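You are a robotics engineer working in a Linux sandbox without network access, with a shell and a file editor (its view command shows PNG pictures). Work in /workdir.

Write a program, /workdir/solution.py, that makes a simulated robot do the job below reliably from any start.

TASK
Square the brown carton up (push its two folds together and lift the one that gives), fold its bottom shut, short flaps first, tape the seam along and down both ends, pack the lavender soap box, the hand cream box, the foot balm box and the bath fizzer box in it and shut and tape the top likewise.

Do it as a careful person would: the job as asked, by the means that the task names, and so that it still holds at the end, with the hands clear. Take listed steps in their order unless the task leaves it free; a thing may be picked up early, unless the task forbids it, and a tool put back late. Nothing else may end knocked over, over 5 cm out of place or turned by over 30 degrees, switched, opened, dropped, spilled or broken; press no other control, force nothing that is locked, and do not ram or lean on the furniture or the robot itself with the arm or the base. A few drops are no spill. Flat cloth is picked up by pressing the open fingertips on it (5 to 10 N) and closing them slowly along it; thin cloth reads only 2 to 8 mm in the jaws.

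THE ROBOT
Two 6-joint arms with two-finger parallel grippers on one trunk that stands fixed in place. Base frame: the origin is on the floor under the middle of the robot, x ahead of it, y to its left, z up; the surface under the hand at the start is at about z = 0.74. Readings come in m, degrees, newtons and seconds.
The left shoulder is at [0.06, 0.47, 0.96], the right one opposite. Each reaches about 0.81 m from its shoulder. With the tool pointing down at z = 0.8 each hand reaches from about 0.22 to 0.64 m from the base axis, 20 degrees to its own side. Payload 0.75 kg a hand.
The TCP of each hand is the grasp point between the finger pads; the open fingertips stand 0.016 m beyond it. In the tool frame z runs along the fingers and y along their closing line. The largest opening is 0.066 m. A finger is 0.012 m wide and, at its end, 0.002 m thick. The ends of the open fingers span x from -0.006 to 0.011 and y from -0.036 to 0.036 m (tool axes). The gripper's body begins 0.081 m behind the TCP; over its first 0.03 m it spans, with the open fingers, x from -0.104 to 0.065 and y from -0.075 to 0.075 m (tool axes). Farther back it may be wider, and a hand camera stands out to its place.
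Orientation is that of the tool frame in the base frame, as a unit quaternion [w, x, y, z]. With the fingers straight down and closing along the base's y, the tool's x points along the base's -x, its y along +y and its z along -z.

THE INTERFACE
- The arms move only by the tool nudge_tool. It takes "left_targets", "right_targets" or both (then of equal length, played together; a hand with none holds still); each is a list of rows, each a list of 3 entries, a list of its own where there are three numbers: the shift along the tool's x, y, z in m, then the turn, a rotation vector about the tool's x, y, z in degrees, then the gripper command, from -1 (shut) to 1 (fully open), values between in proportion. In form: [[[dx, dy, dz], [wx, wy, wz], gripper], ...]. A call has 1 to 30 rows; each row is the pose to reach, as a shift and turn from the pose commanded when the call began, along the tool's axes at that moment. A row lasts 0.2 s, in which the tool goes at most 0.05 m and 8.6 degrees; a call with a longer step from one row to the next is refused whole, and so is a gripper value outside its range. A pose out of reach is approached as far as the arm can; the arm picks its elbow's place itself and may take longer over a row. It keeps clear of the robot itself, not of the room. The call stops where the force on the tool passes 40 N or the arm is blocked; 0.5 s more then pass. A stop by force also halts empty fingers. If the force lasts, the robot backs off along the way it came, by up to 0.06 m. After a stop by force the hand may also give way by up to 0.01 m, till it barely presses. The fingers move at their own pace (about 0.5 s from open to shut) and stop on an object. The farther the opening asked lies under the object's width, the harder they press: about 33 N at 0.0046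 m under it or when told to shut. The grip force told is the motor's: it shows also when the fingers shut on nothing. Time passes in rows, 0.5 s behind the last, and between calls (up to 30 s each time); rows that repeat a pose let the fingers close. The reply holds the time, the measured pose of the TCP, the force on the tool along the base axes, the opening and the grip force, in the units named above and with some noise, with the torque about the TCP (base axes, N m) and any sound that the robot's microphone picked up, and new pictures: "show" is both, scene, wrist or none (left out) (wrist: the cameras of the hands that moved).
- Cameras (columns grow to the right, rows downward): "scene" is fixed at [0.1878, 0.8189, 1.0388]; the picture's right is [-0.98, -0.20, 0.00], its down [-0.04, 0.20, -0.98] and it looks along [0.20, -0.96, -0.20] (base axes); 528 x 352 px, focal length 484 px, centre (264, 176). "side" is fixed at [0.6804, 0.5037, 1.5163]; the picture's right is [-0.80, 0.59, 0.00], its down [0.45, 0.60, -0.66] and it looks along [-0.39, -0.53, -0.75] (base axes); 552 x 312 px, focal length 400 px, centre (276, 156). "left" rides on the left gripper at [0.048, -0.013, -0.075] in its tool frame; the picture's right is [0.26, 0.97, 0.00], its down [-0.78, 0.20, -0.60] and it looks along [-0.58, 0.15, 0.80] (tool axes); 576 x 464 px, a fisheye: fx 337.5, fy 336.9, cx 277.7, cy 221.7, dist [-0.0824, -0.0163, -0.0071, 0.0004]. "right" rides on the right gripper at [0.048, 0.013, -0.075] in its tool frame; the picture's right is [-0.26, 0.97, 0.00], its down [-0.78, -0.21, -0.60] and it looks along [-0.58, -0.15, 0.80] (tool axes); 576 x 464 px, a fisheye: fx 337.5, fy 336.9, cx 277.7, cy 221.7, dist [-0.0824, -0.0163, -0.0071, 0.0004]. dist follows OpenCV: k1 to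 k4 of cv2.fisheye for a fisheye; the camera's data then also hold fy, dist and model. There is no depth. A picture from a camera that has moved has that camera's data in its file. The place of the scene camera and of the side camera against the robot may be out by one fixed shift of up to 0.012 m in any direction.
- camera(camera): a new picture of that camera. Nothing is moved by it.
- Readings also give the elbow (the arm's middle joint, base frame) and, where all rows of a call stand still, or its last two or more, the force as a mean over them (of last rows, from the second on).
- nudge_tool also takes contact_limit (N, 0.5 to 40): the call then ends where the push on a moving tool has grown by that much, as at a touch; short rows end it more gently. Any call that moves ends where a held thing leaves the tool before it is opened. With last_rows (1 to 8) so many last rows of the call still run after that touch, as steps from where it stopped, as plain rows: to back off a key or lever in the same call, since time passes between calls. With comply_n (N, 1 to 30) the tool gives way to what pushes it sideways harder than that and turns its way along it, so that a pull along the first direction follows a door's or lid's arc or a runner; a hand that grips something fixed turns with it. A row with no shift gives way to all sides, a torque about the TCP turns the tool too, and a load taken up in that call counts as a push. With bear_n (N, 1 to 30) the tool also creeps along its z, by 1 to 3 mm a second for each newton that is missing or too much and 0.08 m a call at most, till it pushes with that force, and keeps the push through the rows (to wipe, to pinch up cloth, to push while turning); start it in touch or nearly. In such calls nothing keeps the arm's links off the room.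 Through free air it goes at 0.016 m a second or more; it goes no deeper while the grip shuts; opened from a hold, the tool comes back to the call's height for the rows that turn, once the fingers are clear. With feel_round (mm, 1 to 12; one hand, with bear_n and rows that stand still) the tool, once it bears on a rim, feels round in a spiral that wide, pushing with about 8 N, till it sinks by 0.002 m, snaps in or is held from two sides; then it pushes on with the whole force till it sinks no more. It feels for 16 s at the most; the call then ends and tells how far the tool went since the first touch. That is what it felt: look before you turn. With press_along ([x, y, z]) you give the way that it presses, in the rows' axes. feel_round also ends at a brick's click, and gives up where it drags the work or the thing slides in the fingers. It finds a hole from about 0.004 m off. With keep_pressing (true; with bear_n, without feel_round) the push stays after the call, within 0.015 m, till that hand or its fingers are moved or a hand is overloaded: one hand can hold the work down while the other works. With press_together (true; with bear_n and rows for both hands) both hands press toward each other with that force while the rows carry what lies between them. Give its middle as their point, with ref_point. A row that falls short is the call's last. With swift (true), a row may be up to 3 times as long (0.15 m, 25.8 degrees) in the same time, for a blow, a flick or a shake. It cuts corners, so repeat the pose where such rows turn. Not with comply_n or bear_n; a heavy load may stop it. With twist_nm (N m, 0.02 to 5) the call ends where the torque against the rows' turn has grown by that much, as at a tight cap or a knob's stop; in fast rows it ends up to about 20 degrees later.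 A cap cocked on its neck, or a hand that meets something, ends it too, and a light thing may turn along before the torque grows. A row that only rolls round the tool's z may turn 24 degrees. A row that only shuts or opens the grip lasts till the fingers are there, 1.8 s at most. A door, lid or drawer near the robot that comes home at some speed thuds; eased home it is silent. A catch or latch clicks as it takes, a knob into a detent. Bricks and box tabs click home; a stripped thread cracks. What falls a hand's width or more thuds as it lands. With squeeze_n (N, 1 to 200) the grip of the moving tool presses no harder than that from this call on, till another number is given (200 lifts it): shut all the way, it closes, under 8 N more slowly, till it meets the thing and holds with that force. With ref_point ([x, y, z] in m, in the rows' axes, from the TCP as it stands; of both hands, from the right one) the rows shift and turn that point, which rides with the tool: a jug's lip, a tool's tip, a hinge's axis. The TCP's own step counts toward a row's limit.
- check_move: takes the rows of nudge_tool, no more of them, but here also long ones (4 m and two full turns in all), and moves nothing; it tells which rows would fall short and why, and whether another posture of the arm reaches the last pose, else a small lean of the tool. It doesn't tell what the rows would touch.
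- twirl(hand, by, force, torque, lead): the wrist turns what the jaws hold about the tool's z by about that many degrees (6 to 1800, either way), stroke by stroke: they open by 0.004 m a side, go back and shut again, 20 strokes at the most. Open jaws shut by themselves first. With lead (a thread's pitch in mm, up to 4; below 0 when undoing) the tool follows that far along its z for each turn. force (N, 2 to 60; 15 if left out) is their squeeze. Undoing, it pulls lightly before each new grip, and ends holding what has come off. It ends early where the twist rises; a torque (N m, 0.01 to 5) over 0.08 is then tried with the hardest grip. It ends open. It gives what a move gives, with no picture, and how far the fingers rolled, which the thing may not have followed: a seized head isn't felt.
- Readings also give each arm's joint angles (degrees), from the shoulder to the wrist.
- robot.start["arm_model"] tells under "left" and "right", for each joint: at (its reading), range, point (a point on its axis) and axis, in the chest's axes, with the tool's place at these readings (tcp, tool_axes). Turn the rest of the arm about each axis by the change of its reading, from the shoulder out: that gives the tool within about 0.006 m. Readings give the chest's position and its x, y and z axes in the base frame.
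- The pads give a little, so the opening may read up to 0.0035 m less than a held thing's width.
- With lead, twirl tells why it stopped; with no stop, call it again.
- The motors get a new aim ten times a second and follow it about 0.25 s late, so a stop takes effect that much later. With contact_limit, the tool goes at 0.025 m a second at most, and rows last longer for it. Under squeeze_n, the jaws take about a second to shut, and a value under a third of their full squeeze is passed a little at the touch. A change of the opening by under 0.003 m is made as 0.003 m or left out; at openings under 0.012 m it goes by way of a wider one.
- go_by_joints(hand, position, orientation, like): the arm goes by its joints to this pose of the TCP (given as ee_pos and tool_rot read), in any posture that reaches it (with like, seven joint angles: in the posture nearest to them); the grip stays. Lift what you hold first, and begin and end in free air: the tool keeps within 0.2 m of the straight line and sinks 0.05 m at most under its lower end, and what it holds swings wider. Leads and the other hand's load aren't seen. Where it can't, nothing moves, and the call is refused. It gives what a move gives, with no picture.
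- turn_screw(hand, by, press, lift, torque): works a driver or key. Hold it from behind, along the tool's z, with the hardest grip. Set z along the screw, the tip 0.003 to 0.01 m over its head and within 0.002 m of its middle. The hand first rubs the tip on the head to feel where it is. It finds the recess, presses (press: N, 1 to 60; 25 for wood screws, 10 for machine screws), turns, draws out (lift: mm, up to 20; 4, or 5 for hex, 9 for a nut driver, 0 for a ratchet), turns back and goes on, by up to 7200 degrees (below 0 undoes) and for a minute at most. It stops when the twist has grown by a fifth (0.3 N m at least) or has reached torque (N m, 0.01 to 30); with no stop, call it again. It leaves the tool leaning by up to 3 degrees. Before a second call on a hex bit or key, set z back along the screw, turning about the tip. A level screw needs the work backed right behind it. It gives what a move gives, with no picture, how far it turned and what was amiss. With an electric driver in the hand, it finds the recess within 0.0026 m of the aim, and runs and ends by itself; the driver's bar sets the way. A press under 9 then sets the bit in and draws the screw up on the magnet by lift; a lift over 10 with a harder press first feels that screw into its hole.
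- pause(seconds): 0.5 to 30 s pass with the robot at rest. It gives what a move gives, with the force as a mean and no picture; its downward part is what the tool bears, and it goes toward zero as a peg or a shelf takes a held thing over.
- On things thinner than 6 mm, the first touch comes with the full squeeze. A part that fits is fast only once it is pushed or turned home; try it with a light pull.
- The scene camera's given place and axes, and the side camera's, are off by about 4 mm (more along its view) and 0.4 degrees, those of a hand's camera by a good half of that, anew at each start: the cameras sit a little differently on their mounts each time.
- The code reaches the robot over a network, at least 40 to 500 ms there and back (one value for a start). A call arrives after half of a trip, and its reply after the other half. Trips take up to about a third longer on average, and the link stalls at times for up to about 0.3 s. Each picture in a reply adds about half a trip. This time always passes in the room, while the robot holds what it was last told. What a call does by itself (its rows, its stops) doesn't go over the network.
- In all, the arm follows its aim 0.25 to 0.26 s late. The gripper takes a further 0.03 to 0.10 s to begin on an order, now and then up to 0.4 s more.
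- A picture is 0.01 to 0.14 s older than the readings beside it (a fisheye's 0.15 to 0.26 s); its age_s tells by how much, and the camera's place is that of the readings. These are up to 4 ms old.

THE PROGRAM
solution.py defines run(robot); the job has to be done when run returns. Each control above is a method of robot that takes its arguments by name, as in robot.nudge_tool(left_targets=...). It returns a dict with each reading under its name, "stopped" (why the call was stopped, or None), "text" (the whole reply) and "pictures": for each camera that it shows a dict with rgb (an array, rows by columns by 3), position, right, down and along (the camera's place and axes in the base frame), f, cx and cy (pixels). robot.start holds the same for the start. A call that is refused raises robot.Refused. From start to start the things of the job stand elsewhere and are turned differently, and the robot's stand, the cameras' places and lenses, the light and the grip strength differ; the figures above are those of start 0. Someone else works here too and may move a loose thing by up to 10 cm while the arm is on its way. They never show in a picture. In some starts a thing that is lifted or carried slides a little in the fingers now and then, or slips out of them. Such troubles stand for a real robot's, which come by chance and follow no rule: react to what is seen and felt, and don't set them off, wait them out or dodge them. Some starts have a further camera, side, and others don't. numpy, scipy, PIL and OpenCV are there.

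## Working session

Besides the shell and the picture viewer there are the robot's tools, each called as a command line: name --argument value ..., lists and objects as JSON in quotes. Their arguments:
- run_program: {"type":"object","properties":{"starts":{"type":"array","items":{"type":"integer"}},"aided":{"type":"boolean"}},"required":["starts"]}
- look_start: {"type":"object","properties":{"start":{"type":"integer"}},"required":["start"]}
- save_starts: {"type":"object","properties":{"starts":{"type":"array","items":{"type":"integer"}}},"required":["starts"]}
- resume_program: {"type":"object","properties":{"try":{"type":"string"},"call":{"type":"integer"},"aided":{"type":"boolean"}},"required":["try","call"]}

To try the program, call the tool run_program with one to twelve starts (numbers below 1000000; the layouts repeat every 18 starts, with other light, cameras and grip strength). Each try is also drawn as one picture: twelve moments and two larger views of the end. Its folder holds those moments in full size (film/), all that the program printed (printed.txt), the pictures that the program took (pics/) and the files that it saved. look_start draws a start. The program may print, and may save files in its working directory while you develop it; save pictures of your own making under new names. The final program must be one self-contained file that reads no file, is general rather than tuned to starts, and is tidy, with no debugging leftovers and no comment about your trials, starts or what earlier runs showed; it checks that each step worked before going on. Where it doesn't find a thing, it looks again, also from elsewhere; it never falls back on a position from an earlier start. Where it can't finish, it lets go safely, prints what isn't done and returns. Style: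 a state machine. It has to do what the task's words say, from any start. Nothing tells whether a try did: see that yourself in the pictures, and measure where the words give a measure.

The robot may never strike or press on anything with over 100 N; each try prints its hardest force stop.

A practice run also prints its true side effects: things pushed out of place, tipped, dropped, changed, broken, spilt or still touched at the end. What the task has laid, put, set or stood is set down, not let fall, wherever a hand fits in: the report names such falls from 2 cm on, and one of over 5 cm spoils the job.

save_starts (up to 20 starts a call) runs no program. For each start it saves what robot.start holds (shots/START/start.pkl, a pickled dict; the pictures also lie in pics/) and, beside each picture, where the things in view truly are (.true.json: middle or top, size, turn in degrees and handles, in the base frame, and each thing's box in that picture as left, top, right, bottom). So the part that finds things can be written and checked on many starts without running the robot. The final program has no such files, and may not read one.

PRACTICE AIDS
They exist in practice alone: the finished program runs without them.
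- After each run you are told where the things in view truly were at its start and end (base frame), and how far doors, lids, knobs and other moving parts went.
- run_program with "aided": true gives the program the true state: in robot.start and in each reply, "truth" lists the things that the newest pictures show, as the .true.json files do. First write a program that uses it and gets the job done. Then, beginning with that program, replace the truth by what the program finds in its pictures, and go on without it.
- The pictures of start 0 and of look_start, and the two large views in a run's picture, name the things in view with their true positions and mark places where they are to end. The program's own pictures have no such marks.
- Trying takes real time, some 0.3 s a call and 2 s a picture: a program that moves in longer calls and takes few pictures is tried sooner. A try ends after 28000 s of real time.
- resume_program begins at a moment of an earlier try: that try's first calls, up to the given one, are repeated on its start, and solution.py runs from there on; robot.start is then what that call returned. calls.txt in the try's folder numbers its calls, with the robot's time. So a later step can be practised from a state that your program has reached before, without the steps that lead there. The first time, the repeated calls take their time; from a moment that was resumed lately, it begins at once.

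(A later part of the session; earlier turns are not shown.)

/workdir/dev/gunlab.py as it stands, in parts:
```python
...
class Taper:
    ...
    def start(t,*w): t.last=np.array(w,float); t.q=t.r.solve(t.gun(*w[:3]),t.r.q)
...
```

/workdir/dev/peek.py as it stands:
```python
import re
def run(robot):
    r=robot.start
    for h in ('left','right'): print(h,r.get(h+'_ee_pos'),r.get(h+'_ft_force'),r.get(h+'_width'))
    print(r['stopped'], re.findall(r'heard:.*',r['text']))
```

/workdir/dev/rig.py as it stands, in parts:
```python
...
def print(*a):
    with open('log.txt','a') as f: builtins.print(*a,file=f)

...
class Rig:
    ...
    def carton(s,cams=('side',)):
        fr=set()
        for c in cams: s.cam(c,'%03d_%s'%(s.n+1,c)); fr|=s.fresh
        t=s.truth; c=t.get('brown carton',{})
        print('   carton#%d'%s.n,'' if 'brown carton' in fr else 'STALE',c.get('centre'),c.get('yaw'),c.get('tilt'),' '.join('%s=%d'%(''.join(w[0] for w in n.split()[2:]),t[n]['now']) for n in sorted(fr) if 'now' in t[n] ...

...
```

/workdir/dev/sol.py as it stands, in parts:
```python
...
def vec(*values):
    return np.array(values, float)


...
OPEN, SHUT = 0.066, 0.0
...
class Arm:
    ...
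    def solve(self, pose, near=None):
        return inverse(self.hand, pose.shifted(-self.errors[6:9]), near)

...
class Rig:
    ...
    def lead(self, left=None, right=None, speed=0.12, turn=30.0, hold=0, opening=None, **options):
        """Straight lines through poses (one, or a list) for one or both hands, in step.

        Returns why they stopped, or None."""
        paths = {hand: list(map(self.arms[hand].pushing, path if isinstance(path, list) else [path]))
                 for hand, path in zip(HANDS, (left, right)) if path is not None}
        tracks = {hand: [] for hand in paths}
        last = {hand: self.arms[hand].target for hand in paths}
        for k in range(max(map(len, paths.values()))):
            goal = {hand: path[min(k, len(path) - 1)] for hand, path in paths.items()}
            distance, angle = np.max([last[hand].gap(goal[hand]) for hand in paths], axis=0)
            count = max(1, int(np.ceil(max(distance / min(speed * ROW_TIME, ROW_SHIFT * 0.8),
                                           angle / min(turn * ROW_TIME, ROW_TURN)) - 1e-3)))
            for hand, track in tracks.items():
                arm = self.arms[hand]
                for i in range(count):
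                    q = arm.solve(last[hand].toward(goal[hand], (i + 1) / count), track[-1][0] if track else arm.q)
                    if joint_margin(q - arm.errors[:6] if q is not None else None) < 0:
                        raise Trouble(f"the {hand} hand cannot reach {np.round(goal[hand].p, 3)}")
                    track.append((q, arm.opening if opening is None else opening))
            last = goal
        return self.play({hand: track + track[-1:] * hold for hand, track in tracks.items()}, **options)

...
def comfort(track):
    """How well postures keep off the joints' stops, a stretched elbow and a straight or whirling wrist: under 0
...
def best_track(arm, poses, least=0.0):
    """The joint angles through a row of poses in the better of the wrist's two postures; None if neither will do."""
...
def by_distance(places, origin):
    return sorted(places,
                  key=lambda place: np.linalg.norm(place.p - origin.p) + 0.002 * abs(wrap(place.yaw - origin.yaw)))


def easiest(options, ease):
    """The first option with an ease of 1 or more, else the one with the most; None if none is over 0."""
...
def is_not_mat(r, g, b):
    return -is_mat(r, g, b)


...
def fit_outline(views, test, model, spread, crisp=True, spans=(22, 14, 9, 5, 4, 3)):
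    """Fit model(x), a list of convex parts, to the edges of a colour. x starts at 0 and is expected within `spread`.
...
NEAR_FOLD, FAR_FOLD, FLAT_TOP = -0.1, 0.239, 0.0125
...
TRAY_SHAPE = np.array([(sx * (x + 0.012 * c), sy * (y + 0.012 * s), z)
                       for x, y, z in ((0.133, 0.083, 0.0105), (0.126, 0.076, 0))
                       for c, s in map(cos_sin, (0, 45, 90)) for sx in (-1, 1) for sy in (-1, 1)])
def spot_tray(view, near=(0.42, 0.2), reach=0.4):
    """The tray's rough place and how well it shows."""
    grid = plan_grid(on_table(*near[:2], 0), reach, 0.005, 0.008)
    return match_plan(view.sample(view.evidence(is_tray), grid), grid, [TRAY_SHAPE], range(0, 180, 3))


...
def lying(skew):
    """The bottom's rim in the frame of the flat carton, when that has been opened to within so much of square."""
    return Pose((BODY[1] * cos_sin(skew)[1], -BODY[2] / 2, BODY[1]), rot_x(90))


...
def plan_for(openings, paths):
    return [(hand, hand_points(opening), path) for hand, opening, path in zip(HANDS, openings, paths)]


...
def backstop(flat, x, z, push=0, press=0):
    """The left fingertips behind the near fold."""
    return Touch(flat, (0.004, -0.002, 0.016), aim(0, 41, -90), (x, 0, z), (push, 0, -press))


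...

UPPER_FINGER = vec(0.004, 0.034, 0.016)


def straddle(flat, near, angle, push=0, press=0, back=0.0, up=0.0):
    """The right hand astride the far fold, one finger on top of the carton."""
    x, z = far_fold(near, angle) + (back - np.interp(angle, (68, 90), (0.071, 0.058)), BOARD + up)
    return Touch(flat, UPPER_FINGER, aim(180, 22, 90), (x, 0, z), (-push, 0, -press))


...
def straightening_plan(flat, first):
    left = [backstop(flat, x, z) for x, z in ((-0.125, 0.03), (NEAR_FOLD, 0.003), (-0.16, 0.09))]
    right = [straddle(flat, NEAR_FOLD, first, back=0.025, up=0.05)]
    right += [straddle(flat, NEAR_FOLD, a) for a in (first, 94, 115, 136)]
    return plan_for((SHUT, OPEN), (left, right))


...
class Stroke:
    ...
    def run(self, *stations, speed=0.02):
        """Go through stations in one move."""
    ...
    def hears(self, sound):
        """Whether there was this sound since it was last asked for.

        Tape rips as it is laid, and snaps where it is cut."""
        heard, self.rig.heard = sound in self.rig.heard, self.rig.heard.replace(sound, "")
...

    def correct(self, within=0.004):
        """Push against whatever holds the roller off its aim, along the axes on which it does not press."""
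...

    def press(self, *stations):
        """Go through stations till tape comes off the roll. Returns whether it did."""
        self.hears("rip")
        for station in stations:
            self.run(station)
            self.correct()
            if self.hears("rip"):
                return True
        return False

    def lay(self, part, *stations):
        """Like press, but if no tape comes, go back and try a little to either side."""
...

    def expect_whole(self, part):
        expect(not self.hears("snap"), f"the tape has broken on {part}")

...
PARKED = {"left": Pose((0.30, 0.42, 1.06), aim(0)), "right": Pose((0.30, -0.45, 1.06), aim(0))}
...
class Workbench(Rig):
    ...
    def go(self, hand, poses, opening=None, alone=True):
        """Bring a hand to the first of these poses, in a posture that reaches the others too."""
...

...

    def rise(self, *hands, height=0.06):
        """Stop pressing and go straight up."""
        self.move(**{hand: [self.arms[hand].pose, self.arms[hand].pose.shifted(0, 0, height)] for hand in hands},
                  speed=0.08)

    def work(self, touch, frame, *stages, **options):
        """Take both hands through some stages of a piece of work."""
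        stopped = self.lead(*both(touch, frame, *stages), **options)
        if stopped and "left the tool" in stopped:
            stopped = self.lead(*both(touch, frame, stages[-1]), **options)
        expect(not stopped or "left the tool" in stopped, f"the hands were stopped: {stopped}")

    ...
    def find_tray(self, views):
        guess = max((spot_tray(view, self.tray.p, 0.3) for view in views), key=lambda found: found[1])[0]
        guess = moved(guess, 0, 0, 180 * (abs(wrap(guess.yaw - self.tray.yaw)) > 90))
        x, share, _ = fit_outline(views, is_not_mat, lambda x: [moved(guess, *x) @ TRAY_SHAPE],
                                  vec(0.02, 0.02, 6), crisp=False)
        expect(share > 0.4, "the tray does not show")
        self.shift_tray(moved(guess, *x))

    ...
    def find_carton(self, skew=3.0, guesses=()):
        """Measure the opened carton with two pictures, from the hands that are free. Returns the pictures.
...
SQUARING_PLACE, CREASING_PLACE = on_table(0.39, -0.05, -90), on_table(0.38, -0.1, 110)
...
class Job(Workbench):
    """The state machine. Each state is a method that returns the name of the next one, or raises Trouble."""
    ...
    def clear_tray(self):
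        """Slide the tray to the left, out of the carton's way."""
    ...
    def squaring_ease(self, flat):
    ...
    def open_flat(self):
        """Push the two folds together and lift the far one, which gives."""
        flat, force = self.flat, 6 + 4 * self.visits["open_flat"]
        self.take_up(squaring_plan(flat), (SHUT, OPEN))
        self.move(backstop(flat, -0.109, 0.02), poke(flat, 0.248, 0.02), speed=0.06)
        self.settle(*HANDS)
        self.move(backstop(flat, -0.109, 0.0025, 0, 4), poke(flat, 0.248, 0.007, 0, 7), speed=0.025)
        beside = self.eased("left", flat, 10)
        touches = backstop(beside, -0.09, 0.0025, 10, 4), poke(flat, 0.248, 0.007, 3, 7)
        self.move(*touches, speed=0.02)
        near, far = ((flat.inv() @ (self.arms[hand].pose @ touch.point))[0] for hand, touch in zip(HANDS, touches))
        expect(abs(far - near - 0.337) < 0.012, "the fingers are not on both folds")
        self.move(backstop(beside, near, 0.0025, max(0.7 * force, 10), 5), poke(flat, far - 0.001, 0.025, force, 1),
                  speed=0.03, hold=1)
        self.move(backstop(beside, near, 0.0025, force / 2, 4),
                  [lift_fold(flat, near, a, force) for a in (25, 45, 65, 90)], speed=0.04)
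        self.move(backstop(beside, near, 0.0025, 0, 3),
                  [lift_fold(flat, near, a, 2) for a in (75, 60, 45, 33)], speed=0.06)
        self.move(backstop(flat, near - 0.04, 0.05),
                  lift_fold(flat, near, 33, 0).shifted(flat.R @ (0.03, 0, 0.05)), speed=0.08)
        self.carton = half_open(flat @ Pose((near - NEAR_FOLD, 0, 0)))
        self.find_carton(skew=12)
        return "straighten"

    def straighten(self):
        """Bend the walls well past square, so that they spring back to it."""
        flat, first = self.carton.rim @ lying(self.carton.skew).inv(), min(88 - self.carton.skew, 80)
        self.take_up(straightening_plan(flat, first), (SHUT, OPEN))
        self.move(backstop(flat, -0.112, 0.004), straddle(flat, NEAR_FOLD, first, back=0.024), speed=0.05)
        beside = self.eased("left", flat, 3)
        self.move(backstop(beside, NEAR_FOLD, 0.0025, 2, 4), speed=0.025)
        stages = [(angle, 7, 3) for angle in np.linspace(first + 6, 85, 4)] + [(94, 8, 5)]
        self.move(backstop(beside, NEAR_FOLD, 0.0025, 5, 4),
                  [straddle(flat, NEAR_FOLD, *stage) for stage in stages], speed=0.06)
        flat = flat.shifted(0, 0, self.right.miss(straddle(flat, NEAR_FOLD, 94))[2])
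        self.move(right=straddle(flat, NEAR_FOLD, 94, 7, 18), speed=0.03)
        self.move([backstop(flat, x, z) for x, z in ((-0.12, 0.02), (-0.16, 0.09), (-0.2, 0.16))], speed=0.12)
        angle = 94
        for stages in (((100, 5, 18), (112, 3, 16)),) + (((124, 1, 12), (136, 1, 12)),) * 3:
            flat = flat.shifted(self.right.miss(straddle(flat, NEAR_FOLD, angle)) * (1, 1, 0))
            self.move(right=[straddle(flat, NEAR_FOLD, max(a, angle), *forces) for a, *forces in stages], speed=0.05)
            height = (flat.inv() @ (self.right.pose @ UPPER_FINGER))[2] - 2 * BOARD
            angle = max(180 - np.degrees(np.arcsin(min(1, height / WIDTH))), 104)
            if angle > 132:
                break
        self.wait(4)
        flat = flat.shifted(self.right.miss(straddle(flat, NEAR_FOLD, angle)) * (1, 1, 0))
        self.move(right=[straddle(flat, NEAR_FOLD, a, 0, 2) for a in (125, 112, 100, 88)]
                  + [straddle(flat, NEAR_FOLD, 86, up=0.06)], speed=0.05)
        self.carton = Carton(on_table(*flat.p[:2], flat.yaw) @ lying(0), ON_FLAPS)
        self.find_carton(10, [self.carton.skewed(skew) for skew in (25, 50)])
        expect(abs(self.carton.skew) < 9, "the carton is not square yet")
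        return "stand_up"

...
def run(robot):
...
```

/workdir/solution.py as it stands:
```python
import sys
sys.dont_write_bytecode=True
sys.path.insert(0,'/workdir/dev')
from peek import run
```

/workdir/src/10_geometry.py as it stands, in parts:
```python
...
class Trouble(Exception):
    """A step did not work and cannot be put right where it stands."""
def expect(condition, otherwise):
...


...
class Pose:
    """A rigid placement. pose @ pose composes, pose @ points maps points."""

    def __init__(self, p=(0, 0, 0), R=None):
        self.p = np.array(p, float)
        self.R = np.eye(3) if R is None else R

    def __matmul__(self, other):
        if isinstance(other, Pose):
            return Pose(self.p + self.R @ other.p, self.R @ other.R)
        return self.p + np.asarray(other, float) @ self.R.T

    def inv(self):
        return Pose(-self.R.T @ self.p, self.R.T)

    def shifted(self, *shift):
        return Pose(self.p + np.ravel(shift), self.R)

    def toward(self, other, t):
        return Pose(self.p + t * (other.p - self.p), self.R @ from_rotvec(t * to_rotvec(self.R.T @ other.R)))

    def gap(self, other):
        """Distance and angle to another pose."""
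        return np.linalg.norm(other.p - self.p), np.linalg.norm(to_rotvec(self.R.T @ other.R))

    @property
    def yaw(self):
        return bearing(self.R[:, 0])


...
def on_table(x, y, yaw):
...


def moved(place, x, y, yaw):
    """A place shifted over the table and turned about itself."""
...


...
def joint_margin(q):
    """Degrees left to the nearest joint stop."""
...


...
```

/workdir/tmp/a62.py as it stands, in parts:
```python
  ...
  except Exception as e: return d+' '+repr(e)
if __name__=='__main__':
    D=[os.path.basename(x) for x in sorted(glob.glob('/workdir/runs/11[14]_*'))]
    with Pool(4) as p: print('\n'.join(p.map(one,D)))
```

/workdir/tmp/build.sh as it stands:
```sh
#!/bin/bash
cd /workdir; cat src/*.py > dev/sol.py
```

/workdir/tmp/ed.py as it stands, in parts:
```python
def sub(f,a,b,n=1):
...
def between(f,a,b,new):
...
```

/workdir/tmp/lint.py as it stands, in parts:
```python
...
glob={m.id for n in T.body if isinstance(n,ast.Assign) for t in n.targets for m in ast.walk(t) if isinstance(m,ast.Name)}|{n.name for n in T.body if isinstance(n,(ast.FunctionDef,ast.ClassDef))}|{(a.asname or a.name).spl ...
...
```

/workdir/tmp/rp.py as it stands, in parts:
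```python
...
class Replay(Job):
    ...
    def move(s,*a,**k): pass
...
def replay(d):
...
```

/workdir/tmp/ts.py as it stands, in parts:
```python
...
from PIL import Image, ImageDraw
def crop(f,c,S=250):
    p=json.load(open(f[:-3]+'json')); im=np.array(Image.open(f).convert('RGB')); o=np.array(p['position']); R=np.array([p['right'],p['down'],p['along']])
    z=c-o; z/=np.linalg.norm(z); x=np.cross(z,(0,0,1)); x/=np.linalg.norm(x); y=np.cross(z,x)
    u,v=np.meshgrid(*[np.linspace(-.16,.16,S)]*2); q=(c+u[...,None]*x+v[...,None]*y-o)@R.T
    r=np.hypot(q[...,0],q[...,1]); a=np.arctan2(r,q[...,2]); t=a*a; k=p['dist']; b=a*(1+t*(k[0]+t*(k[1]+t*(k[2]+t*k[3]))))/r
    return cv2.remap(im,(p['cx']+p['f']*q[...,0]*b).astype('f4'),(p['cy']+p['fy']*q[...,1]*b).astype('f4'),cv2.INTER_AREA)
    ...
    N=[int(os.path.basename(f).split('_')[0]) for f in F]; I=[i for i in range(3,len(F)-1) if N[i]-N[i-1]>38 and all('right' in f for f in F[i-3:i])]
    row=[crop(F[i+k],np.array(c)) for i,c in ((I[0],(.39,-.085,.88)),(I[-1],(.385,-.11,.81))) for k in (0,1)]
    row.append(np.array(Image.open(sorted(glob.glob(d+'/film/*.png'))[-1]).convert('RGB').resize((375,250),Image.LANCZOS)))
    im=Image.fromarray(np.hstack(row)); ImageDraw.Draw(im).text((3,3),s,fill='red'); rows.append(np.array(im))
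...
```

```bash
cd /workdir && cp dev/sol.py solution.py && grep -n "^def is_" -A3 src/30_camera.py && grep -n "def joint_margin" -A4 src/10_geometry.py && grep -n "is_not_mat\|joint_margin\|\.press(\|\.lay(" src/*.py && cat tmp/ed.py && grep -n "def fit_outline" -A48 src/*.py | cut -d- -f3-
```

```text
96:def is_mat(r, g, b):
97-    return np.minimum(g - r - 0.032, 0.16 - (g - r)) / 0.03
98-
99-
100:def is_surely_mat(r, g, b):
101-    return np.minimum(is_mat(r, g, b), (g - b + 0.005) / 0.015)
102-
103-
104:def is_not_mat(r, g, b):
105-    return -is_mat(r, g, b)
106-
107-
108:def is_card(r, g, b):
109-    return np.minimum((2 * r - g - b - 0.05) / 0.13, (g - b - 0.02) / 0.04)
110-
111-
112:def is_red(r, g, b):
113-    return np.minimum((r - 2 * g + b - 0.08) / 0.1, (r - b - 0.06) / 0.06)
114-
115-
116:def is_tape(r, g, b):
117-    return np.minimum((r - b - 0.25) / 0.1, (g - b - 0.05) / 0.05)
118-
119-
120:def is_handle(r, g, b):
121-    """1 for red, -1 for the table top, and in between for what may stand before the handle."""
122-    return 0.7 * np.clip(is_red(r, g, b), -1, 1) - 0.3 * np.clip(is_mat(r, g, b), -1, 1)
123-
--
125:def is_gun(r, g, b):
126-    """1 for red and for tape, -1 for the table top, 0 for all else."""
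127-    return (np.clip(np.maximum(is_red(r, g, b), is_tape(r, g, b) - 0.8), -1, 1) - np.clip(is_mat(r, g, b), -1, 1)) / 2
128-
--
130:def is_flat_carton(r, g, b):
131-    """1 for card, -1 for the table top, 0 for all else."""
132-    return np.clip(3 * is_card(r, g, b), 0, 1) - np.clip(is_mat(r, g, b), 0, 1)
133-
--
135:def is_tray(r, g, b):
136-    """1 for pale grey, -1 for the table top and for card, 0 for all else."""
137-    pale = np.minimum((0.09 - np.abs(r - b)) / 0.03, (r + g + b - 0.92) / 0.015)
138-    return np.clip(pale, 0, 1) - np.clip(np.maximum(is_mat(r, g, b), is_card(r, g, b)), 0, 1)
177:def joint_margin(q):
178-    """Degrees left to the nearest joint stop."""
179-    return -99.0 if q is None else min((q - JOINT_RANGE[:, 0]).min(), (JOINT_RANGE[:, 1] - q).min())
180-
181-
src/10_geometry.py:177:def joint_margin(q):
src/20_motion.py:239:                    if joint_margin(q - arm.errors[:6] if q is not None else None) < 0:
src/25_space.py:69:        if joint_margin(q) < 3 or (limbs[-1] - SHOULDER[self.arm.hand])[:2] @ cos_sin(q[0]) < 0.08:
src/25_space.py:127:               *(min((joint_margin(q) - 6) / 6, (q[2] - STRETCHED_ELBOW - 8) / 16, (abs(q[4]) - 9) / 8) for q in track))
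src/30_camera.py:104:def is_not_mat(r, g, b):
src/40_flat.py:99:    x, share, count = fit_outline([view], is_not_mat, lambda x: [place(x) @ TRAY_SHAPE],
src/65_gun.py:65:    x, share, count = fit_outline(views, is_not_mat, lambda x: [moved(guess, *x) @ part for part in GUN_SHAPE],
src/65_gun.py:264:            if self.press(*stations):
src/65_gun.py:292:            self.lay("the seam", (x, y, height, TOP_LEAN, 1, -7))
src/70_bench.py:160:        x, share, _ = fit_outline(views, is_not_mat, lambda x: [moved(guess, *x) @ TRAY_SHAPE],
src/80_job.py:331:            stroke.lay("the near edge", (0.07, -0.01, SEAM, EDGE_LEAN, 0, -5))
def sub(f,a,b,n=1):
    import glob
    f=glob.glob('/workdir/src/%s*'%f)[0] if not f.startswith('/') else f
    s=open(f).read(); assert s.count(a)==n,(f,a,s.count(a)); open(f,'w').write(s.replace(a,b))
def between(f,a,b,new):
    "replace from the start of a up to the start of b"
    import glob
    f=glob.glob('/workdir/src/%s*'%f)[0] if not f.startswith('/') else f
    s=open(f).read(); assert s.count(a)==1,(f,a,s.count(a)); i=s.index(a); j=s.index(b,i+1) if b else len(s); open(f,'w').write(s[:i]+new+s[j:])
src/30_camera.py:222:def fit_outline(views, test, model, spread, crisp=True, spans=(22, 14, 9, 5, 4, 3)):
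    """Fit model(x), a list of convex parts, to the edges of a colour. x starts at 0 and is expected within `spread`.

    Returns x, the share of the outline in view that lies on an edge, and the number of its points in view."""
    images, x = [(view.evidence(test), view.colours() if crisp else None) for view in views], np.zeros(len(spread))

    def offsets(x):
        corners = np.vstack(model(x * spread))
        return np.concatenate([((view.project(weights @ corners) - found) * normal).sum(1)
                               for view, weights, found, normal in edges])

    def misfit(x):
        scaled = 4 * offsets(x) / span
        return np.r_[span / 4 * np.sign(scaled) * np.sqrt(np.log1p(scaled ** 2)), x]

    for span in spans:
        edges, count = [], 0
        for view, (image, colours) in zip(views, images):
            weights, pixels, normal = outline(view, model(x * spread))
            found, used = find_edges(view, image, pixels, normal, span, 0.45, colours)
            edges.append((view, weights[used], found[used], normal[used]))
            count += len(pixels)
        x = least_squares(misfit, x, max_nfev=10).x
    fits = (np.abs(offsets(x)) < 2).sum()
    return x * spread, fits / max(count, 1), count
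```

```bash
cd /workdir/tmp && cat > e1.py <<'EOF'
from ed import *
sub('30','''def is_tray(r, g, b):''','''def is_tray_rim(r, g, b):
    """Neither the table top nor the warm tones of the floor beyond it."""
    return np.minimum(is_not_mat(r, g, b), (0.04 - (r - b)) / 0.03)


def is_tray(r, g, b):''')
sub('70','''        guess = max((spot_tray(view, self.tray.p, 0.3) for view in views), key=lambda found: found[1])[0]
''','''        guess, score = max((spot_tray(view, self.tray.p, 0.3) for view in views), key=lambda found: found[1])
''')
sub('70','fit_outline(views, is_not_mat, lambda x: [moved(guess, *x) @ TRAY_SHAPE],','fit_outline(views, is_tray_rim, lambda x: [moved(guess, *x) @ TRAY_SHAPE],')
sub('70','expect(share > 0.4, "the tray does not show")','expect(score + share > 0.75, "the tray does not show")')
# reach
sub('20','''    @property
    def pose(self):
        """Where the tool is."""''','''    def reach(self, pose, near):
        """The joint angles for a pose, or None if the motors cannot take them."""
        q = self.solve(pose, near)
        return q if q is not None and joint_margin(q - self.errors[:6]) >= 0 else None

    def farthest(self, start, goal):
        """The last pose that the tool can get to on the straight way between two."""
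        last, q = start, self.q
        for t in np.linspace(0, 1, 13)[1:]:
            q = self.reach(start.toward(goal, t), q)
            if q is None:
                break
            last = start.toward(goal, t)
        return last

    @property
    def pose(self):
        """Where the tool is."""''')
sub('20','''                    q = arm.solve(last[hand].toward(goal[hand], (i + 1) / count), track[-1][0] if track else arm.q)
                    if joint_margin(q - arm.errors[:6] if q is not None else None) < 0:
                        raise Trouble(f"the {hand} hand cannot reach {np.round(goal[hand].p, 3)}")
''','''                    q = arm.reach(last[hand].toward(goal[hand], (i + 1) / count), track[-1][0] if track else arm.q)
                    expect(q is not None, f"the {hand} hand cannot reach {np.round(goal[hand].p, 3)}")
''')
between('70','    def rise(','    def work(','''    def rise(self, *hands, height=0.06):
        """Stop pressing and go straight up, as far as the arms reach."""
        arms = [self.arms[hand] for hand in hands]
        self.move(**{arm.hand: [arm.pose, arm.farthest(arm.pose, arm.pose.shifted(0, 0, height))] for arm in arms},
                  speed=0.08)

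''')
sub('80','''        self.find_carton(skew=12)
        return "straighten"
''','''        self.find_carton(skew=12)
        expect(self.carton.skew < 76, "the carton is still flat")
        return "straighten"
''')
sub('80','''lying(self.carton.skew).inv(), min(88 - self.carton.skew, 80)''','''lying(self.carton.skew).inv(), np.clip(88 - self.carton.skew, 15, 80)''')
sub('80','''        self.move([backstop(flat, x, z) for x, z in ((-0.12, 0.02), (-0.16, 0.09), (-0.2, 0.16))], speed=0.12)
''','''        retreat = [backstop(flat, x, z) for x, z in ((-0.12, 0.02), (-0.16, 0.09), (-0.2, 0.16))]
        if best_track(self.left, retreat, -0.5):
            self.move(retreat, speed=0.12)
        else:
            self.move([retreat[0], self.left.farthest(*retreat[:2])], speed=0.12)
            self.go("left", [PARKED["left"]], alone=False)
''')
between('65','    def press(','    def expect_whole(','''    def lay(self, part, station):
        """Go to a station. If no tape comes off the roll, go back and try a little to either side."""
        back, middle = self.station, self.side
        self.hears("rip")
        for side in (0, -0.009, 0.009):
            if side:
                self.side = middle + side
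                self.run(back)
            self.run(station)
            self.correct()
            if self.hears("rip"):
                return
        raise Trouble(f"no tape comes off the roll on {part}")

''')
EOF
python3 e1.py && cd .. && bash tmp/build.sh && python3 tmp/lint.py && sed -n '/^def inverse/,/^def joint_margin/p' src/10_geometry.py && grep -n "^JOINT_RANGE" -A1 src/10_geometry.py && cd tmp && cat > a64.py <<'EOF'
from rp import *
J=replay('114_start69')
flat=on_table(.416,-.011,-70)
for x,z in ((-.1,.003),(-.12,.02),(-.16,.09),(-.2,.16)):
    p=backstop(flat,x,z); print(p.p,J.left.solve(p))
r=[backstop(flat,x,z) for x,z in ((-.125,.03),(-.1,.003),(-.16,.09))]
t=best_track(J.left,r,-.5); print(t)
q=t[-1]
for x,z in ((-.16,.09),(-.18,.125),(-.2,.16)):
    q=J.left.solve(backstop(flat,x,z),q); print(q,joint_margin(q))
print(best_track(J.left,[backstop(flat,x,z) for x,z in ((-.12,.02),(-.16,.09),(-.2,.16))],-.5))
flat=SQUARING_PLACE
for fl in (SQUARING_PLACE,on_table(.434,-.098,-90),on_table(.435,-.092,-77),on_table(.39,-.05,-110)):
    t=best_track(J.left,[backstop(fl,x,z) for x,z in ((-.12,.02),(-.16,.09),(-.2,.16))],-5); print(fl.p,fl.yaw,t[-1],comfort(t))
EOF
python3 a64.py
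```

```text
lines 3046 max len 120
over120 []
trailing []
no doc __init__ 205
unused local is_mat b
no doc __init__ 1008
def inverse(hand, pose, near=None):
    """Joint angles for a tool pose, in the posture nearest to `near`; None if out of reach."""
    w = pose.p - HAND * pose.R[:, 2] - SHOULDER[hand]
    upper, span = np.linalg.norm(UPPER_ARM), np.linalg.norm(w)
    if not 0.05 < span < upper + FOREARM - 1e-3:
        return None
    crook = np.arctan2(UPPER_ARM[0], UPPER_ARM[2])
    at_shoulder = np.arccos((upper ** 2 + span ** 2 - FOREARM ** 2) / (2 * upper * span))
    at_elbow = np.arccos((upper ** 2 + FOREARM ** 2 - span ** 2) / (2 * upper * FOREARM))
    arm = np.degrees([np.arctan2(w[1], w[0]),
                      np.arctan2(np.hypot(w[0], w[1]), w[2]) - at_shoulder - crook,
                      np.pi - at_elbow + crook])
    M = (rot_z(arm[0]) @ rot_y(arm[1] + arm[2])).T @ pose.R
    wrist = np.degrees([np.arctan2(M[1, 2], M[0, 2]), np.arccos(np.clip(M[2, 2], -1, 1)),
                        np.arctan2(M[2, 1], -M[2, 0])])
    if near is None:
        return np.r_[arm, wrist]
    postures = [np.r_[arm, near[3:] + wrap(x - near[3:])] for x in (wrist, wrist * (1, -1, 1) + (180, 0, 180))]
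    return min(postures, key=lambda q: np.abs(q - near).sum())


def joint_margin(q):
139:JOINT_RANGE = np.array([[-175, 175], [-104, 70], [2, 178], [-175, 175], [-105, 126], [-175, 175]], float)
140-UPPER_ARM, FOREARM, HAND = vec(0.06, 0, 0.3), 0.3, 0.2
[0.381 0.096 0.754] [ -42.652   37.026  113.545 -114.4     19.326   46.996]
[0.375 0.114 0.771] [ -41.183   32.483  118.268 -112.775   20.058   46.631]
[0.361 0.152 0.841] [-37.77   16.888 126.415 -89.013  20.484  24.393]
[0.347 0.19  0.911] [-33.563   1.287 130.392 -61.37   26.356  -2.225]
[array([ -40.793,   30.351,  119.523,   70.004,  -19.918, -135.965]), array([ -42.652,   37.026,  113.545,   65.6  ,  -19.326, -133.004]), array([ -37.77 ,   16.888,  126.415,   90.987,  -20.484, -155.607])]
[ -37.77    16.888  126.415   90.987  -20.484 -155.607] 19.39259396516445
[ -35.779    9.007  128.957  105.517  -22.514 -169.557] 5.442926299664805
[ -33.563    1.287  130.392  118.63   -26.356 -182.225] -7.224871771860876
[array([ -41.183,   32.483,  118.268, -112.775,   20.058,   46.631]), array([-37.77 ,  16.888, 126.415, -89.013,  20.484,  24.393]), array([-33.563,   1.287, 130.392, -61.37 ,  26.356,  -2.225])]
[ 0.39 -0.05  0.74] -90.0 [-28.383  15.062 110.625 -53.248  46.086   7.284] 2.9589504031299496
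[ 0.434 -0.098  0.74 ] -90.0 [-31.149  24.865  94.667 -48.924  48.143  -1.254] 2.703167997443009
[ 0.435 -0.092  0.74 ] -77.0 [-37.366  15.054 110.638 -52.755  31.716  -9.779] 1.5799713800039181
[ 0.39 -0.05  0.74] -110.0 [-24.176  34.058  78.657 -43.993  70.397  12.422] 2.219939881720318
```

```bash
cd /workdir/tmp && cat > e2.py <<'EOF'
from ed import *
between('80','        retreat = [backstop','        angle = 94','''        self.move([backstop(flat, x, z) for x, z in RETREAT], speed=0.12)
''')
sub('61','''UPPER_FINGER = vec(0.004, 0.034, 0.016)
''','''UPPER_FINGER = vec(0.004, 0.034, 0.016)
RETREAT = ((-0.12, 0.02), (-0.16, 0.09), (-0.2, 0.16))  # of the left hand, before the walls swing over its place
''')
sub('61','''((-0.125, 0.03), (NEAR_FOLD, 0.003), (-0.16, 0.09))]''','''((-0.125, 0.03), (NEAR_FOLD, 0.003), *RETREAT)]''')
sub('61','''for a in (first, 94, 115, 136)]
''','''for a in (first, 94, 115, 136)] + [straddle(flat, NEAR_FOLD, 86, up=0.06)]
''')
EOF
python3 e2.py && cd .. && bash tmp/build.sh && python3 tmp/lint.py && cd tmp && cat > a65.py <<'EOF'
from rp import *
import time
from multiprocessing import Pool
import importlib.util
new=sol.straightening_plan
def old(flat, first):
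    left = [backstop(flat, x, z) for x, z in ((-0.125, 0.03), (NEAR_FOLD, 0.003), (-0.16, 0.09))]
    right = [straddle(flat, NEAR_FOLD, first, back=0.025, up=0.05)]
    right += [straddle(flat, NEAR_FOLD, a) for a in (first, 94, 115, 136)]
    return plan_for((SHUT, OPEN), (left, right))
def one(d):
    J=replay(d); J.slide_tray=J.shift_tray; J.find_tray_and_boxes=lambda:0; Job.clear_tray(J); o=d
    places = by_distance([moved(SQUARING_PLACE, x, y, yaw) for x in np.arange(-0.09, 0.12, 0.015) for y in np.arange(-0.135, 0.1, 0.015) for yaw in (0, -10, 10, -20, 20)],SQUARING_PLACE)
    for f in (old,new):
        sol.straightening_plan=f; g=easiest(places,J.squaring_ease); o+=' | %s %.0f %.2f'%(g.p[:2],g.yaw,J.squaring_ease(g))
    return o
if __name__=='__main__':
    D=[os.path.basename(x) for x in sorted(glob.glob('/workdir/runs/11[14]_*'))]
    with Pool(2) as p: print('\n'.join(p.map(one,D)))
EOF
time python3 a65.py
```

```text
lines 3042 max len 120
over120 []
trailing []
no doc __init__ 205
unused local is_mat b
no doc __init__ 1008multiprocessing.pool.RemoteTraceback: 
"""
Traceback (most recent call last):
  File "/workdir/tmp/a65.py", line 12, in one
    J=replay(d); J.slide_tray=J.shift_tray; J.find_tray_and_boxes=lambda:0; Job.clear_tray(J); o=d
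  File "/workdir/tmp/rp.py", line 27, in replay
    J.survey(); J.calibrate(); J.take_stock(); sol.telling_tour,sol.viewing_postures=tt,vp
                ~~~~~~~~~~~^^
  File "/workdir/dev/sol.py", line 2508, in calibrate
    expect(self.sight("left", "tray", 9) > 4, "the left camera cannot make out the tray")
           ~~~~~~~~~~^^^^^^^^^^^^^^^^^^^
  File "/workdir/dev/sol.py", line 2095, in sight
    view = self.look(hand)
  File "/workdir/tmp/rp.py", line 17, in look
    f=s.files.pop(0); assert hand in f,(hand,f); return s.view(f)
                             ^^^^^^^^^
AssertionError: ('left', '/workdir/runs/114_start63/pics/065_right.png')
"""

The above exception was the direct cause of the following exception:

Traceback (most recent call last):
  File "/workdir/tmp/a65.py", line 19, in <module>
    with Pool(2) as p: print('\n'.join(p.map(one,D)))
                                       ~~~~~^^^^^^^
AssertionError: ('left', '/workdir/runs/114_start63/pics/065_right.png')

real	0m39.411s
user	0m51.016s
sys	0m0.615s
```

```bash
cd /workdir/tmp && sed -i "s#D=\[os.path.basename(x) for x in sorted(glob.glob('/workdir/runs/11\[14\]_\*'))\]#D=[os.path.basename(x)[3:-4] for x in sorted(glob.glob('/tmp/rp_*.pkl'))]#" a65.py && time python3 a65.py; cd .. && cp dev/sol.py solution.py
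```

```text
111_start53 | [ 0.39 -0.05] -90 1.00 | [ 0.39 -0.05] -90 1.00
111_start54 | [ 0.375 -0.08 ] -90 1.00 | [ 0.375 -0.08 ] -90 1.00
111_start55 | [ 0.39 -0.05] -110 1.00 | [ 0.39 -0.05] -110 1.00
111_start56 | [ 0.405 -0.065] -110 1.00 | [ 0.405 -0.065] -110 1.00
111_start57 | [ 0.39 -0.05] -90 1.00 | [ 0.39 -0.05] -90 1.00
111_start58 | [ 0.39  -0.035] -90 1.00 | [ 0.39  -0.035] -90 1.00
111_start59 | [ 0.39  -0.065] -110 1.00 | [ 0.39  -0.065] -110 1.00
111_start61 | [ 0.39 -0.05] -90 1.00 | [ 0.39 -0.05] -90 1.00
111_start64 | [ 0.375 -0.05 ] -90 1.00 | [ 0.375 -0.05 ] -90 1.00
114_start62 | [ 0.435 -0.065] -90 1.00 | [ 0.435 -0.065] -90 1.00
114_start66 | [ 0.36 -0.05] -80 1.00 | [ 0.36 -0.05] -80 1.00
114_start68 | [ 0.375 -0.17 ] -90 1.00 | [ 0.375 -0.17 ] -90 1.00
114_start69 | [ 0.405 -0.02 ] -70 1.00 | [ 0.405 -0.02 ] -70 1.00
114_start70 | [ 0.375 -0.095] -90 1.00 | [ 0.375 -0.095] -90 1.00
114_start71 | [ 0.39 -0.05] -90 1.00 | [ 0.39 -0.05] -90 1.00
114_start89 | [ 0.39 -0.05] -90 1.00 | [ 0.39 -0.05] -90 1.00
real	0m29.673s
user	0m48.593s
sys	0m0.288s
```

```bash
cd /workdir/tmp && python3 - <<'EOF'
s=open('ts.py').read()
s=s.replace("def crop(f,c,S=250):","def crop(f,c,S=190):")
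s=s.replace("""    row=[crop(F[i+k],np.array(c)) for i,c in ((I[0],(.39,-.085,.88)),(I[-1],(.385,-.11,.81))) for k in (0,1)]""",
"""    I=[i for i in I if i+3<len(F) and all('right' in f for f in F[i+1:i+4])]
    if len(I)<2: print(s,'incomplete',[N[i] for i in I]); continue
    row=[crop(F[i+k],np.array(c)) for i,c in ((I[0],(.39,-.085,.88)),(I[-1],(.385,-.11,.81))) for k in (0,1,2,3)]""")
s=s.replace("resize((375,250)","resize((285,190)")
open('ts.py','w').write(s)
EOF
python3 ts.py 114 62 63 65 66 67 70 71 89
```

```text
(no output)
```

View /tmp/ts.png

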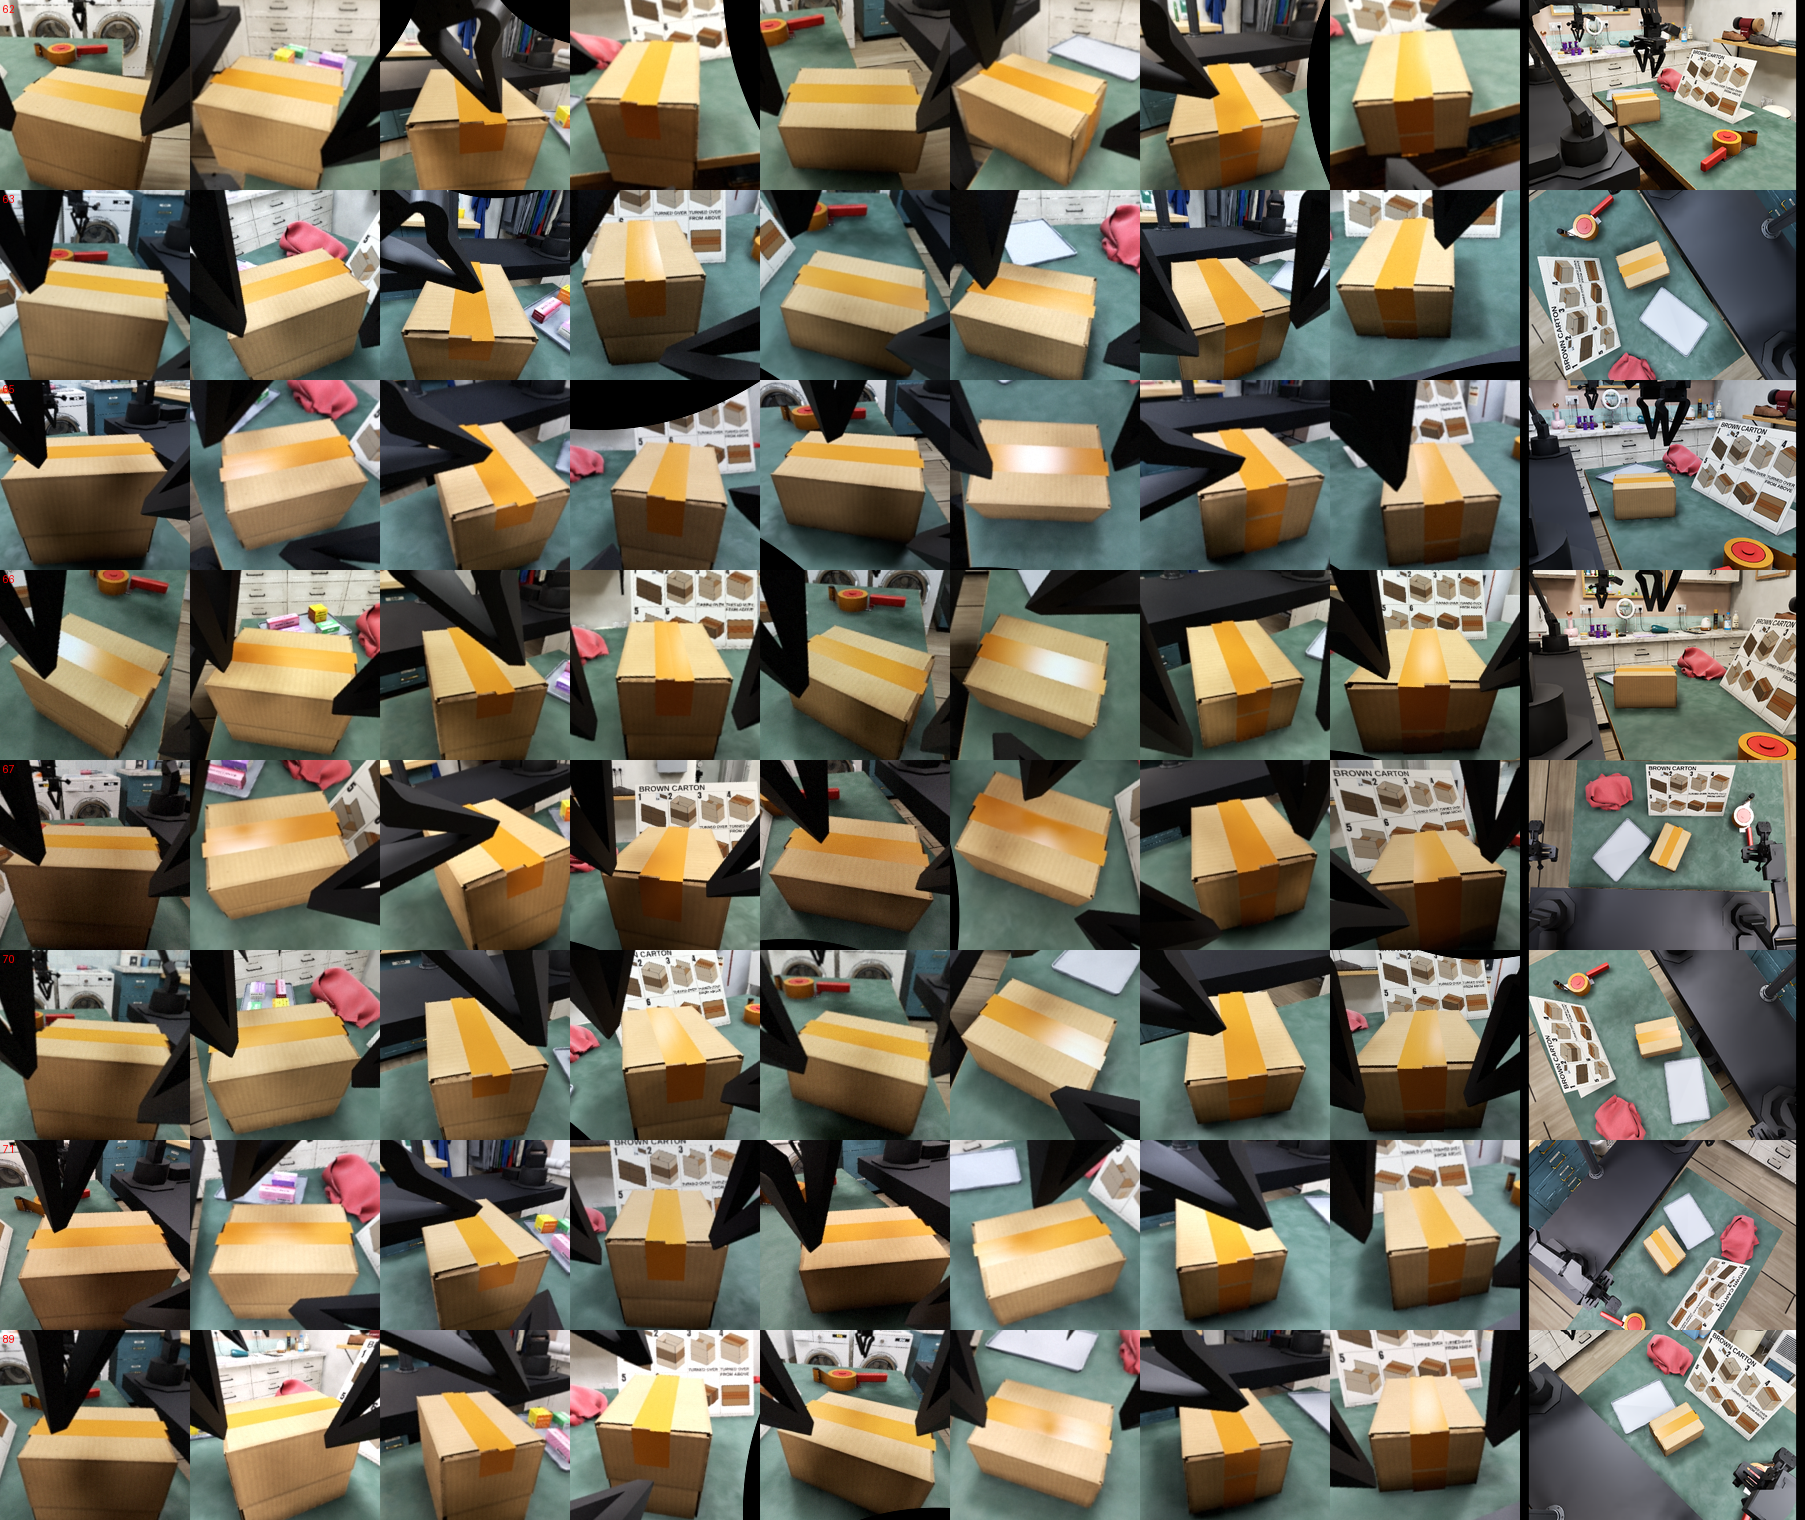

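```bash
cd /workdir && diff dev/sol.py solution.py && echo same && df -h /workdir | tail -1
```

```text
same
/dev/vda        252G   21G   61G  26% /
```

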